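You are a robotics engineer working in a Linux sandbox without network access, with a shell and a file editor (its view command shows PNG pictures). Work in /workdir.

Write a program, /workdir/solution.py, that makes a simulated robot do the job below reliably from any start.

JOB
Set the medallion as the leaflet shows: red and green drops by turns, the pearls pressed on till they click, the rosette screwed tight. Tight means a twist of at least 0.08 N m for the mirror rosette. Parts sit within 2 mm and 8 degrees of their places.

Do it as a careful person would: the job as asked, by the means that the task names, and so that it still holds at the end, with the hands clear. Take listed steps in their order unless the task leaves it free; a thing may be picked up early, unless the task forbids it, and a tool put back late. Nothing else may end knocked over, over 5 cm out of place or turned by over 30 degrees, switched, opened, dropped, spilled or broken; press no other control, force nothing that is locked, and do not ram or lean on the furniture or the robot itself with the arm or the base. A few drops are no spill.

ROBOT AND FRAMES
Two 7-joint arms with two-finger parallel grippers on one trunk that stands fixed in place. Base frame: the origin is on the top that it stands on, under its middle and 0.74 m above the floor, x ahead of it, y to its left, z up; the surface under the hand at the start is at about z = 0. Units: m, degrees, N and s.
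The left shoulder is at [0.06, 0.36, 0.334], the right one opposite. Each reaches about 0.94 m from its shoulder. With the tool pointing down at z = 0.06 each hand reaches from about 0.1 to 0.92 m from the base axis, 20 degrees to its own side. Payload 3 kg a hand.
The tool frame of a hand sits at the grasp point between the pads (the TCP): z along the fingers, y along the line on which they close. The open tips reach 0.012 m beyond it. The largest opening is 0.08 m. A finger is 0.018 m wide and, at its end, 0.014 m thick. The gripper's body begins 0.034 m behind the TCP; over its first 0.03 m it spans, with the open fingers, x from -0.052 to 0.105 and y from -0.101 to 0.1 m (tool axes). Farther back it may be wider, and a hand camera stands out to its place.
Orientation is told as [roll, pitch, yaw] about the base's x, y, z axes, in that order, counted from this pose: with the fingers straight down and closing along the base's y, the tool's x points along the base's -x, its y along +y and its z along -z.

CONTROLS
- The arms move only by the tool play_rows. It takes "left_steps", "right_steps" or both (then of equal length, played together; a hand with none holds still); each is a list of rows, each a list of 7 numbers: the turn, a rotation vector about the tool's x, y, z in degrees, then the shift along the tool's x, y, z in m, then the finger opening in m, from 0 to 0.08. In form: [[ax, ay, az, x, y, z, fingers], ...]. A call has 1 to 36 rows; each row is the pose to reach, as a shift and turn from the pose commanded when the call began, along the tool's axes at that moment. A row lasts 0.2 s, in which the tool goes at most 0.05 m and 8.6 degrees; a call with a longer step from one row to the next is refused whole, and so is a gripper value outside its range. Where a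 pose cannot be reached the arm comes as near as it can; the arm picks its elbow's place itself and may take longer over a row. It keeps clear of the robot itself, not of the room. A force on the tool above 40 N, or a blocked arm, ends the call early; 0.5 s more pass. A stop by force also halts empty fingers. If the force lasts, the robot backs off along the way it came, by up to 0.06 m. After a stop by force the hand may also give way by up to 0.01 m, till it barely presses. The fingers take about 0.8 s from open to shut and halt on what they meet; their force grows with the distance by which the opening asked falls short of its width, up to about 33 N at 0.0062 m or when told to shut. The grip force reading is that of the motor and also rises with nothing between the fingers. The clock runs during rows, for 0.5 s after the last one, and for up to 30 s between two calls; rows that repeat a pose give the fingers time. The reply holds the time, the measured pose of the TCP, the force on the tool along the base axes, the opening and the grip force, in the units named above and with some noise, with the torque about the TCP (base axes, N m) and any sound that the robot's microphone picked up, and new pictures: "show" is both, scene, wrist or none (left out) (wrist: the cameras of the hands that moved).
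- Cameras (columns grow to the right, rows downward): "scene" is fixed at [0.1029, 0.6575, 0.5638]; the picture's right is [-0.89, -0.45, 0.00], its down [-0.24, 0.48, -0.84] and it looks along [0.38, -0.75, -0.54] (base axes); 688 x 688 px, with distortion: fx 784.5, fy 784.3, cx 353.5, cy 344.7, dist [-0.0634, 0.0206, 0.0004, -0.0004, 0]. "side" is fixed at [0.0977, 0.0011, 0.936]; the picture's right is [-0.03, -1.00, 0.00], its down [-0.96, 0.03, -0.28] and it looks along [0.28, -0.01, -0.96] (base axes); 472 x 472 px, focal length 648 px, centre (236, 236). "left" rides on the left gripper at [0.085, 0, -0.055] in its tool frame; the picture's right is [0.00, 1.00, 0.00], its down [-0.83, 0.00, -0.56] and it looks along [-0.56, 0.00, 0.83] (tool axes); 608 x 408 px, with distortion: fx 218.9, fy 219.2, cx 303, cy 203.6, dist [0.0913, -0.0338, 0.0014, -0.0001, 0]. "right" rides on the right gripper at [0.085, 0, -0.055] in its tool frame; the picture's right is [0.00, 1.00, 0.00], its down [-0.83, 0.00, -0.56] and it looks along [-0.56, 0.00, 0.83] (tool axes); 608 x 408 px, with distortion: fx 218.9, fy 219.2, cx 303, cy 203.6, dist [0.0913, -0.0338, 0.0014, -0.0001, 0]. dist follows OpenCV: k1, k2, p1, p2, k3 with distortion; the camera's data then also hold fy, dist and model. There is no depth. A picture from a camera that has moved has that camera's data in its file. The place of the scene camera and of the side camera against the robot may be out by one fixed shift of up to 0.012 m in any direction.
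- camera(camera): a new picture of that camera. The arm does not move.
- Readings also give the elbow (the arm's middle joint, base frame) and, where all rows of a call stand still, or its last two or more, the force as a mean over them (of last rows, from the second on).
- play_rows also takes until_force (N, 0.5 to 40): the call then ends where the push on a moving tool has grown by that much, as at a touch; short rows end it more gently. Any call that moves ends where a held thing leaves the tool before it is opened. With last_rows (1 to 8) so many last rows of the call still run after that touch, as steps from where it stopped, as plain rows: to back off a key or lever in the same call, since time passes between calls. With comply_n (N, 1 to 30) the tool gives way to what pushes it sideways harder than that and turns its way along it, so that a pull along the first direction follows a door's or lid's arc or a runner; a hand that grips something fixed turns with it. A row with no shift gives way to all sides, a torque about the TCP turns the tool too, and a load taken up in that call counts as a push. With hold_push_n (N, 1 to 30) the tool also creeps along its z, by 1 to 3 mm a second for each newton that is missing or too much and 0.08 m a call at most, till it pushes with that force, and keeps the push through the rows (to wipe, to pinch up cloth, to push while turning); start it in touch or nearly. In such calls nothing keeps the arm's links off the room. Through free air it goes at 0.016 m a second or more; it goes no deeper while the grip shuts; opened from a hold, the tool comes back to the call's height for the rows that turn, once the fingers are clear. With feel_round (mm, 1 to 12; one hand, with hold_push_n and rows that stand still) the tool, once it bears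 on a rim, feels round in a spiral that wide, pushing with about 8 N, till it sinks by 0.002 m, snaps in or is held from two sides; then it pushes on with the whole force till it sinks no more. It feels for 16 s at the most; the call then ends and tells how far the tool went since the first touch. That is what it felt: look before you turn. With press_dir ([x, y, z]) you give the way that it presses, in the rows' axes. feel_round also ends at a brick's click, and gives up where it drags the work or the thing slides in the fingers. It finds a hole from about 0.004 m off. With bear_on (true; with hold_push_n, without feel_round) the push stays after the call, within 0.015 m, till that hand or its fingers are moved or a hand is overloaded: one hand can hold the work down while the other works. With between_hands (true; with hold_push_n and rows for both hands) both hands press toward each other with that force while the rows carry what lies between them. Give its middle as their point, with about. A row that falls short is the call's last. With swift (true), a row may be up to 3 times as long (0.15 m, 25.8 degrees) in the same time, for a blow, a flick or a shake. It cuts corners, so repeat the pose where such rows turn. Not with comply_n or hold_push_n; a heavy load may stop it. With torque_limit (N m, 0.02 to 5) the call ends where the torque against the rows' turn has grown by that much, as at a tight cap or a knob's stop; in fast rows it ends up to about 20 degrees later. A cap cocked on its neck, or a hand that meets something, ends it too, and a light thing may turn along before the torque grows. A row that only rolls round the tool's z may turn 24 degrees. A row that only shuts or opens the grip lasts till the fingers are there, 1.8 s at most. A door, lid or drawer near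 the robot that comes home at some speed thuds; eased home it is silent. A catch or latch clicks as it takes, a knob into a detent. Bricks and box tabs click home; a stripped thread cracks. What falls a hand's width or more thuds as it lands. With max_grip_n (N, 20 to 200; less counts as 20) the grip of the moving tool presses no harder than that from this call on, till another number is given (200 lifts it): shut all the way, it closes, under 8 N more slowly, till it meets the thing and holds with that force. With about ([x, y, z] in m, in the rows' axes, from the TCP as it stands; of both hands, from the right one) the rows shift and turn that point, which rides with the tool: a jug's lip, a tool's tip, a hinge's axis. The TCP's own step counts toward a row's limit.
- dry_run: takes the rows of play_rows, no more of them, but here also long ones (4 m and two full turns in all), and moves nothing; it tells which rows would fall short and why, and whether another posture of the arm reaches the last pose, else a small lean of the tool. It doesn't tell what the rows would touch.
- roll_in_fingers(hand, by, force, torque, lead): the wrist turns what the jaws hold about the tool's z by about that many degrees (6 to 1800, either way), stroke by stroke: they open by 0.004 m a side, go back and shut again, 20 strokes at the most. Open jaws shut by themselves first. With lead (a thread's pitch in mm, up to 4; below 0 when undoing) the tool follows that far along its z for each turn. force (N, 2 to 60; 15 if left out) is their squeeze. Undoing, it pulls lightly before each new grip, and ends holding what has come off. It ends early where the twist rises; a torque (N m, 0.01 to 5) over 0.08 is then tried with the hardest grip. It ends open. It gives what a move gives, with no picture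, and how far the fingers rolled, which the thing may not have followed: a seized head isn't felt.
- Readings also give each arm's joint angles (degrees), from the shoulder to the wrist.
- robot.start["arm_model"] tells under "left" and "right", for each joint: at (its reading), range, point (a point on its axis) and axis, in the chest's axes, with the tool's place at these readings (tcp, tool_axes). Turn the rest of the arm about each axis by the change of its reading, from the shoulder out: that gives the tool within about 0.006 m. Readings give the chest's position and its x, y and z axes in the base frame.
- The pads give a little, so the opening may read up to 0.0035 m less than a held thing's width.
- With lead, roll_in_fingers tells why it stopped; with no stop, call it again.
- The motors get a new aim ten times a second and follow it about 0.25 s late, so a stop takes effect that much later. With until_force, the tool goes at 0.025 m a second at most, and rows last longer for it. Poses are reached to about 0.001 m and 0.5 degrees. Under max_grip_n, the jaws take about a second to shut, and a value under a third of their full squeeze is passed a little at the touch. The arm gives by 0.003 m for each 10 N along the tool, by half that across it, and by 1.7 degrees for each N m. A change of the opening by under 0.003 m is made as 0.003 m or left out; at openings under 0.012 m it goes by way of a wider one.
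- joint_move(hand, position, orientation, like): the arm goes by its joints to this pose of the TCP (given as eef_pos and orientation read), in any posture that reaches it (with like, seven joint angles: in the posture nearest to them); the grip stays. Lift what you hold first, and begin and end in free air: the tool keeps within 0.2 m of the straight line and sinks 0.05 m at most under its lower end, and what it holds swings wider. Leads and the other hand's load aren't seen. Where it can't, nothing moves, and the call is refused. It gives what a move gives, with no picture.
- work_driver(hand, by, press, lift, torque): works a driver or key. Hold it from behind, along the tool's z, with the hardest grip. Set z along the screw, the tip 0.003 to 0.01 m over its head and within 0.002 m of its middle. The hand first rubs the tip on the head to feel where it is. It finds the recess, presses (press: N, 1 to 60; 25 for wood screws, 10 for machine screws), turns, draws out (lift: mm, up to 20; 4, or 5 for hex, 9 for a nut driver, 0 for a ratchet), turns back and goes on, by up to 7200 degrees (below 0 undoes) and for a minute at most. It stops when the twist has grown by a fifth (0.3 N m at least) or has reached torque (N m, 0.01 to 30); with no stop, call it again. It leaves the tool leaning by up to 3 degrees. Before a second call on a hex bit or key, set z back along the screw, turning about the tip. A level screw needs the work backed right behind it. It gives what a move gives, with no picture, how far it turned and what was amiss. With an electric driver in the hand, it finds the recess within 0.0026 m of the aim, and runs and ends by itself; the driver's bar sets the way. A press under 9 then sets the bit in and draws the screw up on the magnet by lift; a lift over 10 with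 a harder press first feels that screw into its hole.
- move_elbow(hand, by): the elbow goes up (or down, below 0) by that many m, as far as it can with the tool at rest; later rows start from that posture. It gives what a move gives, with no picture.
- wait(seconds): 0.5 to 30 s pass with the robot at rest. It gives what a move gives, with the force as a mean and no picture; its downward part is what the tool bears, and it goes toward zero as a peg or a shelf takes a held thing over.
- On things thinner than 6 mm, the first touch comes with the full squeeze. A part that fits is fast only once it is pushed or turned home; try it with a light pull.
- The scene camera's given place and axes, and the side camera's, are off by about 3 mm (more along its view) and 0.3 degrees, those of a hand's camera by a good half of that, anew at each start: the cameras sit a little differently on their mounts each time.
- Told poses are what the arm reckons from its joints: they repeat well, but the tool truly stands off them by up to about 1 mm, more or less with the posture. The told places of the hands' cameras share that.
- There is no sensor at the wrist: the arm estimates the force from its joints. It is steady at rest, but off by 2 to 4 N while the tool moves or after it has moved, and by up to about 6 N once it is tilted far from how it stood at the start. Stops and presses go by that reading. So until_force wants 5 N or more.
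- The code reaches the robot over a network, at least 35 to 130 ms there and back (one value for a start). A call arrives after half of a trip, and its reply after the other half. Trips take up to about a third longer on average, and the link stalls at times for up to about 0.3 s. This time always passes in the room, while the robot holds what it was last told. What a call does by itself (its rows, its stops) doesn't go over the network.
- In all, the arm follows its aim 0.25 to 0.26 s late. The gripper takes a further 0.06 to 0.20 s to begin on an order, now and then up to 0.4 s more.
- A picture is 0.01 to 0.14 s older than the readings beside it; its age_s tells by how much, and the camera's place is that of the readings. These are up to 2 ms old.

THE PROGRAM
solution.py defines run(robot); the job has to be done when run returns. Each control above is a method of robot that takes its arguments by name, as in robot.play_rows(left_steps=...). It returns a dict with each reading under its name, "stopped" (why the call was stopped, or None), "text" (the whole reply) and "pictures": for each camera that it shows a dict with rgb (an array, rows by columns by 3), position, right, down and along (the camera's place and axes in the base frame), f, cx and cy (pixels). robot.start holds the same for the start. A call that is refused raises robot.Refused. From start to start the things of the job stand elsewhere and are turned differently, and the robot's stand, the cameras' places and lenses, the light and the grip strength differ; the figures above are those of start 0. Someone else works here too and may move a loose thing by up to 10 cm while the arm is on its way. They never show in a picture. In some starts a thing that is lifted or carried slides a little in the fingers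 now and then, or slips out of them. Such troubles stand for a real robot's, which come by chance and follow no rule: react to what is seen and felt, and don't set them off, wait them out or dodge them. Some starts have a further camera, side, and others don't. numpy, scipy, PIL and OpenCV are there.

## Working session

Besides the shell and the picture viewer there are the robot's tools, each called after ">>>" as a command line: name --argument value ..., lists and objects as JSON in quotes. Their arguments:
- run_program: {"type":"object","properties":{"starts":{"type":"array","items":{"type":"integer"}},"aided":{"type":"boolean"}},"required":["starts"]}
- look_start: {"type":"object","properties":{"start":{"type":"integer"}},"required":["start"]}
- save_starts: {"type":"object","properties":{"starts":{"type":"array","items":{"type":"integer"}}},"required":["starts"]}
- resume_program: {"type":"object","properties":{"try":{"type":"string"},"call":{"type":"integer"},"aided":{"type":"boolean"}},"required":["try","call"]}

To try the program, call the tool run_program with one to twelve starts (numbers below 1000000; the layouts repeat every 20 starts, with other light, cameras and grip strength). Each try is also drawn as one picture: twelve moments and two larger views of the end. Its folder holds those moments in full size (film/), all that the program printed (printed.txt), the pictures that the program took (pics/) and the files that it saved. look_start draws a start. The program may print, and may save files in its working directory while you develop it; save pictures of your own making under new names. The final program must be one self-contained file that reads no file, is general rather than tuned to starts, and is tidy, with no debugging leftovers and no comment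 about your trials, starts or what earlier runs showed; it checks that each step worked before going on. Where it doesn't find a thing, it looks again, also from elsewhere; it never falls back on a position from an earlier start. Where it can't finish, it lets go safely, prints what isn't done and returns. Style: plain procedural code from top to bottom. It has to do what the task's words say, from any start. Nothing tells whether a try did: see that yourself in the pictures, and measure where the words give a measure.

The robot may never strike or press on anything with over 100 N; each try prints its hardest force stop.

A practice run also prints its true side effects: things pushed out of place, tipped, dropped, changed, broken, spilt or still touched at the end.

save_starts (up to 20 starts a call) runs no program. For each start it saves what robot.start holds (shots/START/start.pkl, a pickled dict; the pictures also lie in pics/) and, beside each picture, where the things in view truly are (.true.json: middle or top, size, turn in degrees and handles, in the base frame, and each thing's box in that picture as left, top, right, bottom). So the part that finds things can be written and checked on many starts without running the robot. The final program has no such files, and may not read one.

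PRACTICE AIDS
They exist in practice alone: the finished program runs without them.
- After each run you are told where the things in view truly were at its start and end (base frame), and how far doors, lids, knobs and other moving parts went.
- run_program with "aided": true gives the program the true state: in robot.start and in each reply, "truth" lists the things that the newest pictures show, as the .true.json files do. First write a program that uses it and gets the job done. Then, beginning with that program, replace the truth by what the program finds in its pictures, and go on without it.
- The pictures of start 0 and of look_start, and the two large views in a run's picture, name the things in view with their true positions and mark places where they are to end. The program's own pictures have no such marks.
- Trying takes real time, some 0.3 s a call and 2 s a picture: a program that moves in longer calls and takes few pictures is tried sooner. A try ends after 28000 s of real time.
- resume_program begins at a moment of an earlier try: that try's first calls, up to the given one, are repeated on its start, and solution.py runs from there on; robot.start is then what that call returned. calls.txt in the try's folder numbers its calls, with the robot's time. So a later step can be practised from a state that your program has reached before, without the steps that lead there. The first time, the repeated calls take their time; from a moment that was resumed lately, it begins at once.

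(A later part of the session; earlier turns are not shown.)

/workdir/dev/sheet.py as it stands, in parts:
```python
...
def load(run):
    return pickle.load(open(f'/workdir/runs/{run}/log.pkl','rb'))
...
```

View /workdir/v/a.png

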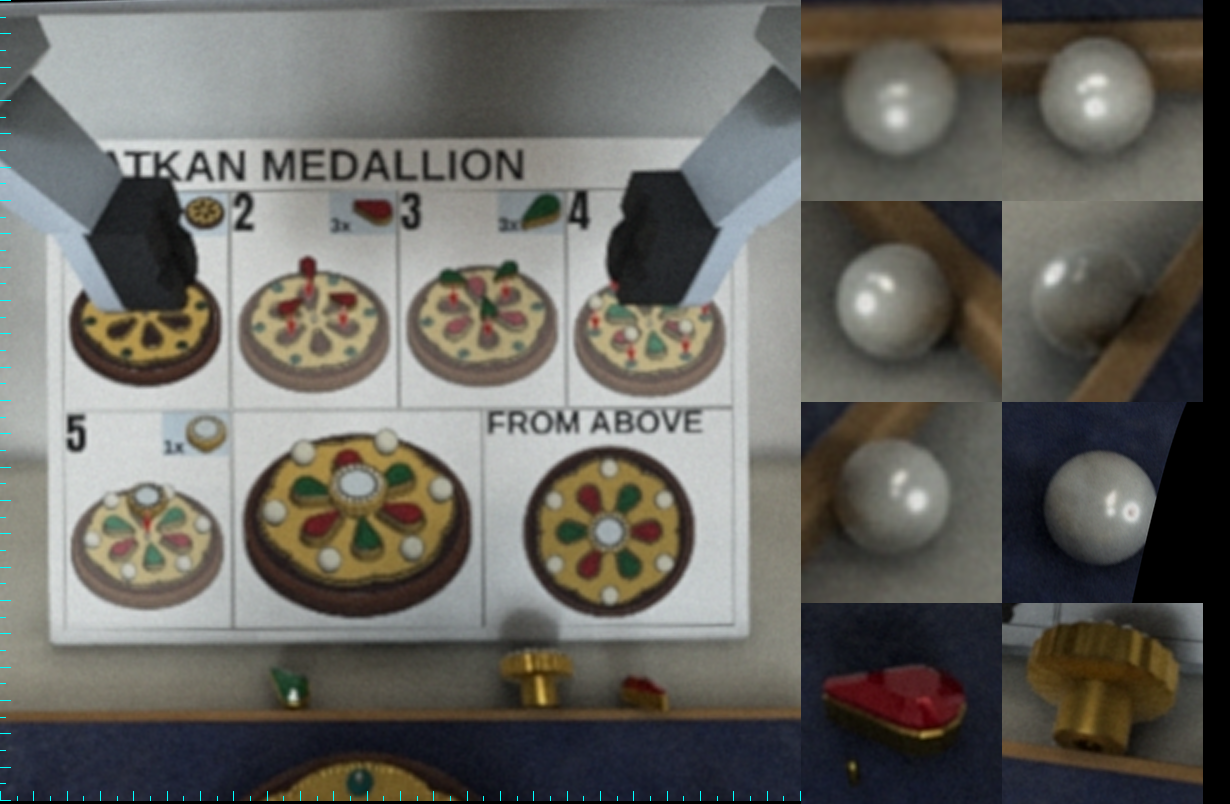

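```bash
cd /workdir && ls -la . dev runs v | head -120 && cat dev/lib0.py
```

```text
.:
total 44
drwxr-xr-x  8 agent agent 4096 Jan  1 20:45 .
drwxr-xr-x 22 root  root  4096 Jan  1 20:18 ..
drwxr-xr-x  2 agent agent 4096 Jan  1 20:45 dev
drwxr-xr-x  2 agent agent 4096 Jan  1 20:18 pics
drwxr-xr-x  6 agent agent 4096 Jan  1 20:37 runs
drwxr-xr-x 22 agent agent 4096 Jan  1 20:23 shots
-rw-r--r--  1 agent agent 7119 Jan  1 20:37 solution.py
drwxr-xr-x  3 agent agent 4096 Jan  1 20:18 start0
drwxr-xr-x  2 agent agent 4096 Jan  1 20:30 v

dev:
total 44
drwxr-xr-x 2 agent agent 4096 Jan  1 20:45 .
drwxr-xr-x 8 agent agent 4096 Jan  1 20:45 ..
-rw-r--r-- 1 agent agent 1143 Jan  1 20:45 kin.py
-rw-r--r-- 1 agent agent 2948 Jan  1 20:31 lib0.py
-rw-r--r-- 1 agent agent  648 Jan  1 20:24 lst.py
-rw-r--r-- 1 agent agent 2427 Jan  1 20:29 sheet.py
-rw-r--r-- 1 agent agent 1943 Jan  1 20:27 x1.py
-rw-r--r-- 1 agent agent 1158 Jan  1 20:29 x2.py
-rw-r--r-- 1 agent agent 2851 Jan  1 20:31 x3.py
-rw-r--r-- 1 agent agent 4171 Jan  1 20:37 x4.py

runs:
total 24
drwxr-xr-x 6 agent agent 4096 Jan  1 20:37 .
drwxr-xr-x 8 agent agent 4096 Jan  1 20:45 ..
drwxr-xr-x 4 agent agent 4096 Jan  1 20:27 002_start0
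drwxr-xr-x 4 agent agent 4096 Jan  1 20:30 003_start10
drwxr-xr-x 4 agent agent 4096 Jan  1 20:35 004_start10
drwxr-xr-x 4 agent agent 4096 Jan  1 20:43 005_start10

v:
total 21156
drwxr-xr-x 2 agent agent    4096 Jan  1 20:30 .
drwxr-xr-x 8 agent agent    4096 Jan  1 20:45 ..
-rw-r--r-- 1 agent agent 1138666 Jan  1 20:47 a.png
-rw-r--r-- 1 agent agent 4719029 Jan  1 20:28 b.png
-rw-r--r-- 1 agent agent 3496162 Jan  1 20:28 c.png
-rw-r--r-- 1 agent agent 5029914 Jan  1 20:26 scene.png
-rw-r--r-- 1 agent agent 3618098 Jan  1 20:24 side0.png
-rw-r--r-- 1 agent agent 3639853 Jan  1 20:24 side1.png
import numpy as np, cv2, pickle, time
from scipy.spatial.transform import Rotation as Rot
R0=np.diag([-1.,1,-1])
S={}
LOG=[]
def rot(v): return Rot.from_rotvec(np.radians(np.asarray(v,float))).as_matrix()
def rpy(r,p,y): return Rot.from_euler('xyz',[r,p,y],degrees=True).as_matrix()@R0
def meas(h,r=None):
    r=r or S['r']
    return np.array(r[h+'_eef_pos']),rpy(*r[h+'_orientation'])
def init(robot):
    S['robot']=robot; S['r']=robot.start
    for h in('left','right'):
        S[h]=meas(h); S[h+'w']=robot.start[h+'_width']
def note(r,tag=''):
    S['r']=r
    LOG.append((tag,r))
    return r
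def path(h,way,v=0.04,w=8.0):
    p0,Rc=S[h]; p,R=p0,Rc; rows=[]
    for (q,Q,g) in way:
        q=np.asarray(q,float)
        d=Rot.from_matrix(R.T@Q).as_rotvec(degrees=True)
        n=max(1,int(np.ceil(max(np.linalg.norm(q-p)/v,np.linalg.norm(d)/w)-1e-9)))
        for i in range(1,n+1):
            rows.append((p+(q-p)*i/n,R@rot(d*i/n),g))
        p,R=q,Q
    return rows
def play(h,poses,show='none',tag='',**kw):
    for i in range(0,len(poses),36):
        ch=poses[i:i+36]; p0,Rc=S[h]
        rows=[list(map(float,Rot.from_matrix(Rc.T@R).as_rotvec(degrees=True)))+list(map(float,Rc.T@(p-p0)))+[float(g)] for p,R,g in ch]
        r=note(S['robot'].play_rows(**{h+'_steps':rows},show=show if i+36>=len(poses) else 'none',**kw),tag)
        S[h]=(ch[-1][0],ch[-1][1]); S[h+'w']=ch[-1][2]
        pm,Rm=meas(h)
        e=pm-S[h][0]; a=Rot.from_matrix(Rm@S[h][1].T).as_rotvec(degrees=True)
        print(tag,h,'t',r['t'],'p',pm,'err',np.round(e*1000,1),np.round(a,2),'F',r[h+'_force'],'w',r[h+'_width'])
        if r['stopped']:
            extra(r); S[h]=(pm,Rm); break
    return r
def go(h,p,R=None,g=None,v=0.04,w=8.0,hold=0,**kw):
    R=S[h][1] if R is None else R
    g=S[h+'w'] if g is None else g
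    ps=path(h,[(p,R,g)],v,w)
    return play(h,ps+[ps[-1]]*hold,**kw)
def snap(c,tag=''):
    r=S['robot'].camera(camera=c); LOG.append((tag,r)); return r['pictures'][c]
CAM=np.array([0.085,0,-0.055]); ALONG=np.array([-0.56,0,0.83])
def look(h,target,dist,R,tag=''):
    p=np.asarray(target)-R@(CAM+ALONG*dist)
    return go(h,p,R,show='wrist',tag=tag,hold=1)
def dump():
    pickle.dump(LOG,open('log.pkl','wb'))
def truth(name,near):
    T=[t for t in S['r'].get('truth',[]) if name in t['name']]
    return min(T,key=lambda t:np.linalg.norm(np.array(t['centre'][:2])-np.array(near[:2]))) if T else None
def tp(name,near):
    t=truth(name,near); print('   TRUE',t and (t['name'],t['centre'],t['yaw'],t['tilt']))
def frameR(z,xhint):
    z=np.asarray(z,float); z=z/np.linalg.norm(z); x=np.asarray(xhint,float); x=x-z*(x@z); x/=np.linalg.norm(x)
    return np.stack([x,np.cross(z,x),z],1)
def extra(r):
    print('   >>',[l for l in r['text'].split('\n') if not l.startswith(('left','right','chest','t:'))], 'gf',r.get('right_grasp_force'),r.get('left_grasp_force'))
def grip(h,g,n=5,**kw):
    return play(h,[(S[h][0],S[h][1],g)]*n,**kw)
```

```bash
cd /workdir && cat dev/sheet.py dev/kin.py dev/lst.py && cat dev/x4.py
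```

```text
import pickle,sys,cv2,numpy as np
def load(run):
    return pickle.load(open(f'/workdir/runs/{run}/log.pkl','rb'))
def pics(run):
    out=[]
    for i,(tag,r) in enumerate(load(run)):
        for c,p in (r.get('pictures') or {}).items():
            out.append((i,tag,c,p,r))
    return out
def grid(ims,n):
    h=max(i.shape[0] for i in ims); w=max(i.shape[1] for i in ims)
    ims=[cv2.copyMakeBorder(i,0,h-i.shape[0],0,w-i.shape[1],cv2.BORDER_CONSTANT) for i in ims]
    ims=ims+[np.zeros_like(ims[0])]*((-len(ims))%n)
    return np.vstack([np.hstack(ims[i:i+n]) for i in range(0,len(ims),n)])
def lab(im,t):
    im=np.ascontiguousarray(im); cv2.putText(im,t,(3,14),0,0.5,(0,0,0),3); cv2.putText(im,t,(3,14),0,0.5,(255,255,0),1); return im
def save(name,im): cv2.imwrite(f'/workdir/v/{name}.png',im[...,::-1])
def proj(p,X):
    X=np.asarray(X,float); d=X-p['position']
    z=d@p['along']; x=d@p['right']/z; y=d@p['down']/z
    k1,k2,p1,p2,_=p.get('dist',np.zeros(5)); r2=x*x+y*y; s=1+k1*r2+k2*r2*r2
    return np.stack([p['f']*(x*s+2*p1*x*y+p2*(r2+2*x*x))+p['cx'],p.get('fy',p['f'])*(y*s+p1*(r2+2*y*y)+2*p2*x*y)+p['cy']],-1)
def ray(p,uv):
    uv=np.asarray(uv,float).reshape(-1,1,2)
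    K=np.array([[p['f'],0,p['cx']],[0,p.get('fy',p['f']),p['cy']],[0,0,1]])
    n=cv2.undistortPointsIter(uv,K,np.asarray(p.get('dist',np.zeros(5)),float),None,None,(3,50,1e-9)).reshape(-1,2)
    d=n[:,:1]*p['right']+n[:,1:]*p['down']+p['along']
    return d/np.linalg.norm(d,axis=1,keepdims=True)
def plane(p,o,a,b,half,res):
    t=np.arange(-half,half+res/2,res); U,V=np.meshgrid(t,t)
    X=np.asarray(o)+U[...,None]*np.asarray(a)+V[...,None]*np.asarray(b)
    m=proj(p,X).astype(np.float32)
    return cv2.remap(p['rgb'],m[...,0],m[...,1],cv2.INTER_CUBIC)
def facing(p,o,half,res,up=(0,0,1)):
    d=np.asarray(o)-p['position']; d/=np.linalg.norm(d)
    a=np.cross(d,up); a/=np.linalg.norm(a); b=np.cross(d,a)
    return plane(p,o,a,b,half,res)
def tri(ps,uvs):
    A=np.zeros((3,3));b=np.zeros(3)
    for p,uv in zip(ps,uvs):
        d=ray(p,uv)[0]; M=np.eye(3)-np.outer(d,d); A+=M; b+=M@p['position']
    return np.linalg.solve(A,b)
def ticks(im,half,res,step=0.005):
    im=np.ascontiguousarray(im); n=im.shape[0]
    for k in range(-int(half/step),int(half/step)+1):
        c=int(round((k*step+half)/res)); L=10 if k%2==0 else 5
        cv2.line(im,(c,n-L),(c,n),(0,255,255),1); cv2.line(im,(0,c),(L,c),(0,255,255),1)
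    return im
import numpy as np,pickle
from scipy.spatial.transform import Rotation as Rot
R0=np.diag([-1.,1,-1])
def rpy(r,p,y): return Rot.from_euler('xyz',[r,p,y],degrees=True).as_matrix()@R0
st=pickle.load(open('/workdir/shots/10/start.pkl','rb'))
M=st['arm_model']; CH=np.array(st['chest position'])
def fk(h,q):
    m=M[h]; R=np.eye(3); t=CH.copy(); ax=[];pt=[]
    for a,p,d in zip(np.array(m['axis']),np.array(m['point']),np.radians(q-np.array(m['at']))):
        ax.append(R@a); pt.append(R@p+t)
        Q=Rot.from_rotvec(a*d).as_matrix(); t=t+R@(p-Q@p); R=R@Q
    return R@np.array(m['tcp'])+t,R@np.array(m['tool_axes']).T,np.array(ax),np.array(pt)
def ik(h,p,R,q,it=60):
    lo,hi=np.array(M[h]['range']).T; q=np.array(q,float)
    for i in range(it):
        t,Q,ax,pt=fk(h,q); e=np.r_[p-t,0.3*Rot.from_matrix(R@Q.T).as_rotvec()]
        J=np.vstack([np.cross(ax,t-pt).T,0.3*ax.T]); Ji=J.T@np.linalg.inv(J@J.T+1e-4*np.eye(6))
        u=(2*q-lo-hi)/(hi-lo); g=-u**3*0.3*(i<it-12)
        d=Ji@e+(np.eye(7)-Ji@J)@g; d*=min(1,0.4/abs(d).max())
        q=np.clip(q+np.degrees(d),lo,hi)
    return q,np.linalg.norm(e),min((q-lo).min(),(hi-q).min())
import json,glob,pickle,sys
for s in map(int,sys.argv[1:]):
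    T={}
    cams=[]
    for f in sorted(glob.glob(f'shots/{s}/pics/*.true.json')):
        cams.append(f.split('_')[-1].split('.')[0])
        for t in json.load(open(f))['things']:
            T[(t['name'],tuple(t['centre']))]=t
    st=pickle.load(open(f'shots/{s}/start.pkl','rb'))
    print('==',s,cams,st['left_eef_pos'],st['right_eef_pos'],st['chest position'])
    for k in sorted(T):
        t=T[k]; print('  ',t['name'],t['centre'],t['size'],t['yaw'],t['tilt'],t['foot_top_z'],{a:b for a,b in t.items() if a not in('name','centre','size','yaw','tilt','foot_top_z','box')} or '')
def rowsof(h,poses):
    p0,Rc=S[h]
    return [list(map(float,Rot.from_matrix(Rc.T@R).as_rotvec(degrees=True)))+list(map(float,Rc.T@(p-p0)))+[float(g)] for p,R,g in poses]
def showit(tag):
    h='right'; c=np.array([0.33,-0.04,0.16])
    RR=rpy(0,-56,90); RL=rpy(0,-56,-90)
    go(h,c+[0,-0.02,0],rpy(0,0,90)); go(h,c+[0,-0.02,0],RR,show='wrist',tag=tag); print(S['r']['right_joint angles'])
    go('left',[0.33,0.25,0.2],RL); go('left',c+[0,0.02,0],RL,show='wrist',tag=tag); print(S['r']['left_joint angles'])
    go('left',c+[0,0.02,0.03],RL,show='wrist',tag=tag)
    go('left',c+[0,0.05,0.0],RL)
    go(h,c+[0,-0.02,0],rpy(0,-20,90)); snap('left',tag)
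    go(h,c+[0,-0.02,0],rpy(0,-75,90)); snap('left',tag)
    go('left',[0.33,0.30,0.25],RL)
    go(h,c+[0,-0.02,0],rpy(0,0,90))
def run(robot):
    init(robot)
    try:
        go('left',[0.35,0.40,0.30],rpy(0,0,0))
        h='right'; C=np.array([0.37,-0.04,0]); Z=np.array([0,0,1.])
        r=robot.dry_run(right_steps=rowsof(h,[(np.array([0.3,0,0.1]),rpy(0,0,-120),0.03),(np.array([0.3,0.6,0.1]),rpy(0,0,-170),0.03)])); print(r)
        r=robot.dry_run(right_steps=rowsof(h,[(np.array([0.3,0,0.1]),rpy(0,0,20),0.03)])); print(r)
        # pearl
        g=np.array([0.36,0.057,0])
        go(h,g+Z*0.08,rpy(0,0,0),g=0.022)
        go(h,g+Z*0.08,rpy(0,0,90),g=0.022)
        go(h,g+Z*0.0235,v=0.02)
        extra(grip(h,0.0,max_grip_n=200,tag='held'))
        go(h,g+Z*0.08)
        showit('pearl')
        g=C+[-0.053,0,0]
        go(h,g+Z*0.08,rpy(0,0,0)); 
        for d in [(0,0),(1,0),(1.5,0),(2,0),(2.5,0),(-1,0),(-1.5,0),(-2,0),(-2.5,0),(0,1),(0,1.5),(0,2),(0,2.5),(0,-1),(0,-1.5),(0,-2),(0,-2.5),(0,0)]:
            q=g+np.array([d[0],d[1],0])/1000
            go(h,q+Z*0.059,hold=1,tag=f'a{d}')
            r=go(h,q+Z*0.0503,v=0.001,until_force=5,tag=f'B{d}'); tp('pearl',g); tp('frame',g)
            go(h,S[h][0]*[1,1,0]+Z*0.059,v=0.004,tag='c')
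        go(h,g+Z*0.050,v=0.001,until_force=5,show='wrist',tag='on')
        grip(h,0.022,show='wrist',tag='rel'); tp('pearl',g)
        go(h,g+Z*0.08); grip(h,0.0)
        go(h,g+Z*0.066)
        for z in np.arange(0.064,0.050,-0.001):
            r=go(h,g+Z*z,hold=2,tag='press'); extra(r); tp('pearl',g)
            if abs(r['right_force'][2])>30: break
        go(h,g+Z*0.08,show='wrist',tag='after'); tp('pearl',g)
        # stone
        c=np.array([0.345,-0.243,0]); a=np.radians(30); u=np.array([np.cos(a),np.sin(a),0])
        g=c+u*0.0055
        go(h,g+Z*0.08,rpy(0,0,30),g=0.026,show='wrist',tag='pre')
        go(h,g+Z*0.0275,v=0.01,show='wrist',tag='at')
        extra(grip(h,0.0,show='wrist',tag='held')); tp('green',c)
        go(h,g+Z*0.08,show='wrist',tag='up'); tp('green',c)
        showit('stone')
        a=np.radians(90); u=np.array([np.cos(a),np.sin(a),0]); g=C+u*(0.029+0.0055)
        go(h,g+Z*0.08,rpy(0,0,90),show='wrist',tag='over'); tp('green',g)
        for d in [(0,0),(1,0),(1.5,0),(2,0),(2.5,0),(-1,0),(-1.5,0),(-2,0),(-2.5,0),(0,1),(0,1.5),(0,2),(0,2.5),(0,-1),(0,-1.5),(0,-2),(0,-2.5),(0,0)]:
            q=g+np.array([d[0],d[1],0])/1000
            go(h,q+Z*0.059,hold=1,tag=f'a{d}')
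            r=go(h,q+Z*0.050,v=0.001,until_force=5,tag=f'B{d}'); tp('green',g); tp('frame',g)
            go(h,S[h][0]*[1,1,0]+Z*0.059,v=0.004,tag='c')
        go(h,g+Z*0.050,v=0.001,until_force=5,show='wrist',tag='on')
        grip(h,0.022,show='wrist',tag='rel'); tp('green',g)
        go(h,g+Z*0.08,show='wrist',tag='after'); tp('green',g)
        # rosette
        g=np.array([0.423,-0.17,0])
        go(h,g+Z*0.08,rpy(0,0,0),g=0.05)
        go(h,g+Z*0.032,v=0.02)
        extra(grip(h,0.0,max_grip_n=200,tag='held'))
        go(h,g+Z*0.09)
        showit('ros')
        g=C
        go(h,g+Z*0.09,rpy(0,0,0))
        for d in [(0,0),(1,0),(1.5,0),(2,0),(2.5,0),(-1,0),(-1.5,0),(-2,0),(-2.5,0),(0,1),(0,1.5),(0,2),(0,2.5),(0,-1),(0,-1.5),(0,-2),(0,-2.5),(0,0)]:
            q=g+np.array([d[0],d[1],0])/1000
            go(h,q+Z*0.067,hold=1,tag=f'a{d}')
            r=go(h,q+Z*0.056,v=0.001,until_force=5,tag=f'B{d}'); tp('rosette',g); tp('frame',g)
            go(h,S[h][0]*[1,1,0]+Z*0.067,v=0.004,tag='c')
    finally:
        dump()
```

View /workdir/start0/pics/000_scene.png

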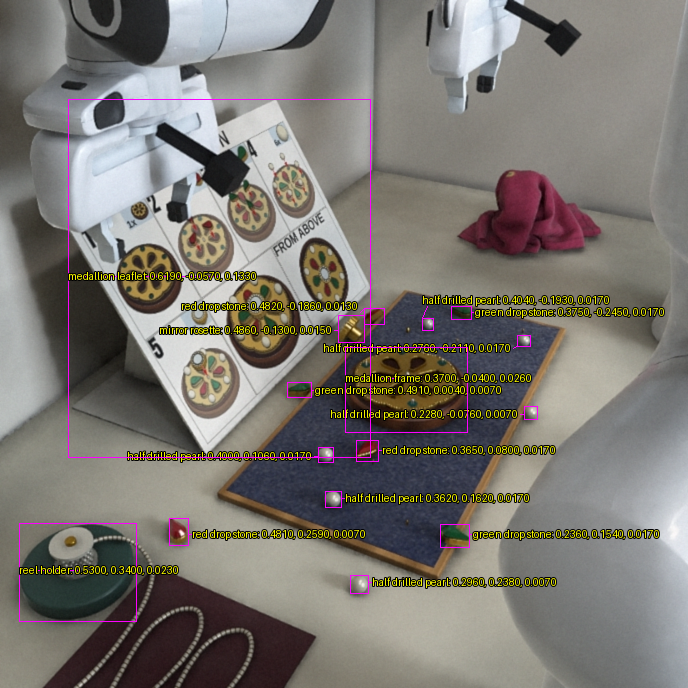

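```bash
cd /workdir && cat > dev/lst.py <<'EOF'
import json,glob,pickle,sys
for s in map(int,sys.argv[1:]):
    T={}
    for f in sorted(glob.glob(f'shots/{s}/pics/*.true.json')):
        for t in json.load(open(f))['things']:
            T[(t['name'],tuple(t['centre']))]=t
    print('==',s,len(T), ' | '.join(f"{t['name'].replace('half drilled ','').replace(' dropstone','').replace('mirror ','').replace('medallion ','')[:5]} {int(t['centre'][0]*1000)},{int(t['centre'][1]*1000)},{int(t['centre'][2]*1000)}"+(f" y{t.get('yaw')}" if 'pearl' not in t['name'] else '')+(f" T{t.get('tilt')}" if t.get('tilt',0)>3 else '') for k,t in sorted(T.items())))
EOF
python dev/lst.py $(seq 0 19); grep -A12 "^on " runs/005_start10/printed.txt | head -60 | cut -c1-200
```

```text
== 0 16 green 236,154,17 y-5.0 | green 375,-245,17 y179.0 | green 491,4,7 y-130.0 | pearl 228,-76,7 T82 | pearl 276,-211,17 | pearl 296,238,7 | pearl 362,162,17 | pearl 400,106,17 | pearl 404,-193,17 | frame 370,-40,26 y-90.0 | leafl 619,-57,133 y-90.0 | roset 486,-130,15 y14.0 T62 | red d 365,80,17 y-108.0 | red d 481,259,7 y149.0 | red d 482,-186,13 y22.0 T39 | reel  530,340,23 y-90.0
== 1 16 green 323,-242,11 y-92.0 T27 | green 463,-97,17 y6.0 | green 499,51,7 y115.0 T90 | pearl 215,219,7 | pearl 241,-82,17 | pearl 283,-240,7 | pearl 338,-150,17 | pearl 350,205,17 | pearl 363,122,17 | frame 370,10,26 y-90.0 | leafl 615,-15,133 y-92.0 | roset 470,-146,22 y7.0 | red d 224,-20,12 y-177.0 T28 | red d 410,202,17 y-20.0 | red d 473,-44,17 y-23.0 | reel  530,390,23 y-90.0
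== 2 16 blue  355,-40,9 y-90.0 | green 375,-157,17 y150.0 | green 459,-323,7 y-127.0 | green 489,-41,7 y100.0 | pearl 256,-107,17 | pearl 293,126,17 | pearl 324,-308,7 | pearl 360,168,17 | pearl 398,67,17 | pearl 423,-141,17 | frame 370,-40,26 y-90.0 | leafl 621,-155,133 y-91.0 | roset 474,-126,22 y90.0 | red d 288,-176,17 y170.0 | red d 412,-201,17 y-132.0 | red d 483,73,12 y10.0 T33
== 3 16 blue  355,-40,9 y-90.0 | green 304,67,17 y3.0 | green 482,-103,12 y-49.0 T43 | green 488,32,7 y39.0 | pearl 193,197,7 T73 | pearl 219,-120,7 | pearl 247,-290,7 | pearl 339,-165,17 | pearl 350,155,17 | pearl 352,90,17 | frame 370,-40,26 y-90.0 | leafl 625,-31,133 y-91.0 | roset 402,-202,22 y148.0 | red d 286,116,17 y-167.0 | red d 412,119,17 y155.0 | red d 487,-183,12 y162.0 T28
== 4 16 blue  355,-40,9 y-90.0 | green 241,-180,17 y-121.0 | green 381,-258,17 y-27.0 | green 493,138,7 y171.0 | pearl 225,-77,7 | pearl 306,212,7 | pearl 328,-292,7 | pearl 352,90,17 | pearl 388,-198,17 | pearl 416,114,17 | frame 370,-40,26 y-90.0 | leafl 627,-68,133 y-89.0 | roset 486,-163,15 y19.0 T62 | red d 248,90,17 y-3.0 | red d 340,145,17 y-150.0 | red d 398,-149,17 y-160.0
== 5 16 blue  355,-40,9 y-90.0 | green 372,-322,7 y-71.0 | green 463,87,17 y50.0 | green 491,-162,7 y91.0 | pearl 271,182,17 | pearl 275,-127,17 | pearl 278,-301,7 | pearl 352,90,17 | pearl 359,-145,17 | pearl 398,171,17 | frame 370,-40,26 y-90.0 | roset 467,-227,22 y60.0 | red d 219,146,7 y98.0 | red d 392,-244,17 y164.0 | red d 396,86,17 y-5.0 | reel  530,340,23 y-90.0
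== 6 16 green 345,-143,17 y30.0 | green 419,-164,17 y-165.0 | green 490,-2,7 y69.0 | pearl 239,-205,7 | pearl 272,33,17 | pearl 278,187,17 | pearl 351,224,17 | pearl 368,-70,17 | pearl 409,171,17 | frame 370,60,26 y-90.0 | leafl 623,58,133 y-90.0 | roset 486,-124,15 y134.0 T62 | red d 430,347,7 y-115.0 | red d 457,-53,17 y56.0 | red d 483,201,12 y178.0 T32 | reel  530,440,23 y-90.0
== 7 16 green 377,-312,7 y173.0 | green 486,-58,7 y-94.0 T90 | green 493,162,7 y-86.0 T90 | pearl 216,-254,7 | pearl 246,-107,17 | pearl 253,163,17 | pearl 336,158,17 | pearl 357,-134,17 | pearl 377,98,17 | frame 370,-40,26 y-90.0 | leafl 619,-33,133 y-92.0 | roset 445,-187,22 y-164.0 | red d 396,252,7 y151.0 | red d 422,102,17 y133.0 | red d 482,-251,13 y0.0 T36 | reel  530,340,23 y-90.0
== 8 16 green 262,28,17 y-48.0 | green 345,-243,17 y30.0 | green 394,62,17 y-62.0 | pearl 227,148,7 | pearl 242,-90,17 | pearl 290,-254,17 | pearl 357,-192,17 | pearl 361,151,17 | pearl 365,118,17 | frame 370,-40,26 y-90.0 | leafl 627,-13,133 y-89.0 | roset 486,-187,15 y103.0 T62 | red d 338,226,7 y51.0 | red d 437,146,17 y4.0 | red d 500,-246,7 y101.0 T180 | reel  530,340,23 y-90.0
== 9 16 green 369,-333,7 y139.0 | green 449,-241,17 y-164.0 | green 482,-105,13 y-3.0 T36 | pearl 217,-63,7 T143 | pearl 257,182,17 | pearl 289,-306,7 | pearl 341,-188,17 | pearl 350,155,17 | pearl 352,90,17 | frame 370,-40,26 y-90.0 | leafl 620,-28,133 y-88.0 | roset 409,-183,22 y178.0 | red d 300,-156,17 y55.0 | red d 402,-241,17 y49.0 | red d 467,94,17 y60.0 | reel  530,340,23 y-90.0
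== 10 16 blue  355,-40,9 y-90.0 | green 328,-331,7 y-117.0 | green 345,-243,17 y30.0 | green 356,-139,17 y162.0 | pearl 237,-220,17 | pearl 256,-126,17 | pearl 266,219,7 | pearl 353,179,17 | pearl 355,-175,17 | pearl 360,57,17 | frame 370,-40,26 y-90.0 | leafl 598,-19,133 y-91.0 | roset 423,-170,22 y90.0 | red d 264,152,17 y-9.0 | red d 433,62,17 y-109.0 | red d 466,-172,17 y-77.0
== 11 16 green 215,8,7 y-8.0 | green 345,-243,17 y30.0 | green 492,40,7 y-7.0 | pearl 200,-78,7 T73 | pearl 292,190,17 | pearl 310,-292,7 | pearl 352,90,17 | pearl 355,-175,17 | pearl 387,142,17 | frame 370,-40,26 y-90.0 | roset 450,-209,22 y108.0 | pearl 408,413,5 | red d 318,113,17 y84.0 | red d 483,138,12 y-58.0 T38 | red d 490,-148,7 y65.0 | reel  530,340,23 y-90.0
== 12 16 green 335,-336,7 y-176.0 | green 447,87,17 y18.0 | green 470,-220,17 y93.0 | pearl 201,199,7 T143 | pearl 247,-99,17 | pearl 268,-288,7 | pearl 343,-148,17 | pearl 350,155,17 | pearl 352,90,17 | leafl 610,-82,133 y-87.0 | roset 416,-156,22 y-104.0 | pearl 408,413,5 | red d 291,128,17 y141.0 | red d 452,165,17 y145.0 | red d 471,-55,17 y-167.0 | reel  530,340,23 y-90.0
== 13 16 green 296,82,17 y1.0 | green 396,-144,17 y51.0 | green 484,38,7 y62.0 | pearl 219,-75,7 | pearl 262,112,17 | pearl 268,-302,7 | pearl 350,155,17 | pearl 385,-188,17 | pearl 423,94,17 | frame 370,-40,26 y-90.0 | leafl 631,-26,133 y-90.0 | roset 457,-165,22 y162.0 | red d 273,194,17 y-121.0 | red d 436,-219,17 y-49.0 | red d 503,124,7 y105.0 T180 | reel  530,340,23 y-90.0
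== 14 16 blue  355,60,9 y-90.0 | green 239,-153,17 y127.0 | green 381,-158,17 y-136.0 | green 469,-112,17 y-1.0 | pearl 222,14,7 | pearl 283,-199,7 | pearl 295,326,7 T119 | pearl 355,-75,17 | pearl 368,195,17 | pearl 399,218,17 | frame 370,60,26 y-90.0 | leafl 622,37,133 y-92.0 | roset 423,-70,22 y90.0 | red d 356,350,7 y-28.0 | red d 466,-144,17 y176.0 | red d 512,116,7 y-83.0 T90
== 15 16 green 245,-176,17 y-141.0 | green 483,-11,12 y-33.0 T34 | green 489,-221,7 y-30.0 | pearl 219,-76,7 | pearl 224,143,7 | pearl 282,-297,7 | pearl 346,-136,17 | pearl 350,62,17 | pearl 350,155,17 | frame 370,-40,26 y-90.0 | leafl 618,-35,133 y-90.0 | roset 437,-181,22 y171.0 | red d 318,191,17 y154.0 | red d 365,-221,17 y-172.0 | red d 483,-130,12 y-138.0 T42 | reel  530,340,23 y-90.0
== 16 16 green 246,-187,17 y110.0 | green 368,-140,17 y141.0 | green 458,100,17 y48.0 | pearl 246,-116,17 | pearl 250,155,17 | pearl 331,-288,7 | pearl 350,155,17 | pearl 358,124,17 | pearl 378,-203,17 | frame 370,-40,26 y-90.0 | leafl 627,-16,133 y-91.0 | roset 442,-211,22 y-37.0 | red d 259,-36,17 y102.0 | red d 410,110,17 y-21.0 | red d 501,-131,7 y-58.0 T180 | reel  530,340,23 y-90.0
== 17 16 blue  355,-40,9 y-90.0 | green 252,90,17 y24.0 | green 466,-237,17 y124.0 | green 496,51,7 y80.0 T90 | pearl 243,-110,17 | pearl 294,212,7 | pearl 312,-275,17 | pearl 348,101,17 | pearl 350,155,17 | pearl 351,-154,17 | frame 370,-40,26 y-90.0 | leafl 622,-21,133 y-89.0 | roset 516,-130,20 y116.0 T143 | red d 301,124,17 y118.0 | red d 398,-214,17 y-161.0 | red d 441,111,17 y-1.0
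== 18 16 green 225,-258,7 y-97.0 | green 468,163,17 y101.0 | green 490,1,7 y75.0 | pearl 240,-73,17 | pearl 252,178,17 | pearl 315,-294,7 T73 | pearl 358,-206,17 | pearl 360,122,17 | pearl 403,143,17 | frame 370,-40,26 y-90.0 | leafl 630,-35,133 y-90.0 | roset 487,-179,14 y-107.0 T55 | red d 311,155,17 y-123.0 | red d 349,-168,17 y-179.0 | red d 463,-95,17 y93.0 | reel  530,340,23 y-90.0
== 19 16 blue  355,-40,9 y-90.0 | green 327,-339,7 y106.0 | green 460,176,17 y-57.0 | green 491,-97,7 y-48.0 | pearl 226,-240,7 | pearl 236,-129,17 | pearl 317,117,17 | pearl 350,155,17 | pearl 355,-175,17 | pearl 368,89,17 | frame 370,-40,26 y-90.0 | leafl 622,-34,133 y-91.0 | roset 422,-222,22 y-150.0 | red d 265,6,17 y-73.0 | red d 474,109,17 y-156.0 | red d 488,-252,7 y-71.0
on right t 109.1 p [ 0.3172 -0.0402  0.0546] err [ 0.2 -0.2  4.6] [0. 0. 0.] F [0.3, 1.9, 0.4] w 0.0139
   >> ["stopped in row 8 (right hand): the force on the tool changed by as much as was asked; the commanded pose now lies on the row's line, as far along as the tool got"] gf 29.1 0.2
rel right t 110.9 p [ 0.3172 -0.0402  0.0545] err [ 0.   0.  -0.1] [0. 0. 0.] F [0.6, 2.4, -0.5] w 0.0217
   TRUE ('half drilled pearl', [0.256, -0.126, 0.017], -154.0, 0)
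 right t 111.7 p [ 0.3172 -0.0405  0.0798] err [ 0.2 -0.5 -0.2] [ 0.1  0.  -0. ] F [1.0, 1.6, -1.5] w 0.0217
 right t 113.5 p [ 0.3172 -0.0405  0.0796] err [ 0.2 -0.5 -0.4] [ 0.1  0.  -0. ] F [1.0, 1.6, -1.5] w 0.0
 right t 114.2 p [ 0.3173 -0.0403  0.0655] err [ 0.3 -0.3 -0.5] [0. 0. 0.] F [1.6, 1.1, -0.2] w 0.0
press right t 115.4 p [ 0.3174 -0.0404  0.0635] err [ 0.4 -0.4 -0.5] [ 0.1  0.  -0. ] F [1.7, 0.7, -0.7] w 0.0
   >> [] gf 23.0 0.0
   TRUE ('half drilled pearl', [0.256, -0.126, 0.017], -154.0, 0)
press right t 116.6 p [ 0.3173 -0.0402  0.0625] err [ 0.3 -0.2 -0.5] [ 0.1  0.  -0. ] F [1.1, 0.0, -0.1] w 0.0
   >> [] gf 22.7 0.1
   TRUE ('half drilled pearl', [0.256, -0.126, 0.017], -154.0, 0)
--
on right t 231.2 p [ 0.3695 -0.0059  0.0515] err [-0.5 -0.4  1.5] [0. 0. 0.] F [0.4, 1.1, -0.7] w 0.0154
   >> ["stopped in row 10 (right hand): the force on the tool changed by as much as was asked; the commanded pose now lies on the row's line, as far along as the tool got"] gf 29.2 0.1
rel right t 232.9 p [ 0.3695 -0.0059  0.0515] err [0. 0. 0.] [0. 0. 0.] F [0.3, 1.0, -1.1] w 0.0223
   TRUE ('green drop stone', [0.37, -0.011, 0.041], 90.0, 0)
after right t 233.7 p [ 0.3693 -0.006   0.0806] err [-0.7 -0.5  0.6] [0. 0. 0.] F [1.4, 2.1, -0.9] w 0.0223
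   TRUE ('green drop stone', [0.37, -0.011, 0.041], 90.0, 0)
 right t 236.7 p [ 0.4216 -0.1706  0.0814] err [-1.4 -0.6  1.4] [-0.1  0.  -0.3] F [0.3, 1.2, 0.4] w 0.0502
 right t 237.9 p [ 0.4222 -0.1695  0.0327] err [-0.8  0.5  0.7] [-0.2  0.   0. ] F [-0.5, 3.0, 0.0] w 0.0502
held right t 239.6 p [ 0.4223 -0.1704  0.0325] err [-0.7 -0.4  0.5] [-0.2  0.   0. ] F [-0.3, 3.2, 0.0] w 0.036
   >> [] gf 28.5 0.0
 right t 240.8 p [ 0.4219 -0.1702  0.0903] err [-1.1 -0.2  0.3] [-0.3  0.  -0.1] F [2.7, 0.2, -1.9] w 0.036
 right t 243.7 p [ 0.3287 -0.0594  0.1604] err [-1.3  0.6  0.4] [-0.2 -0.1 -0.5] F [1.3, -1.5, -1.6] w 0.036
ros right t 245.8 p [ 0.3293 -0.0593  0.1604] err [-0.7  0.7  0.4] [-0.4   0.06 -0.32] F [0.4, 1.7, -0.4] w 0.036
```

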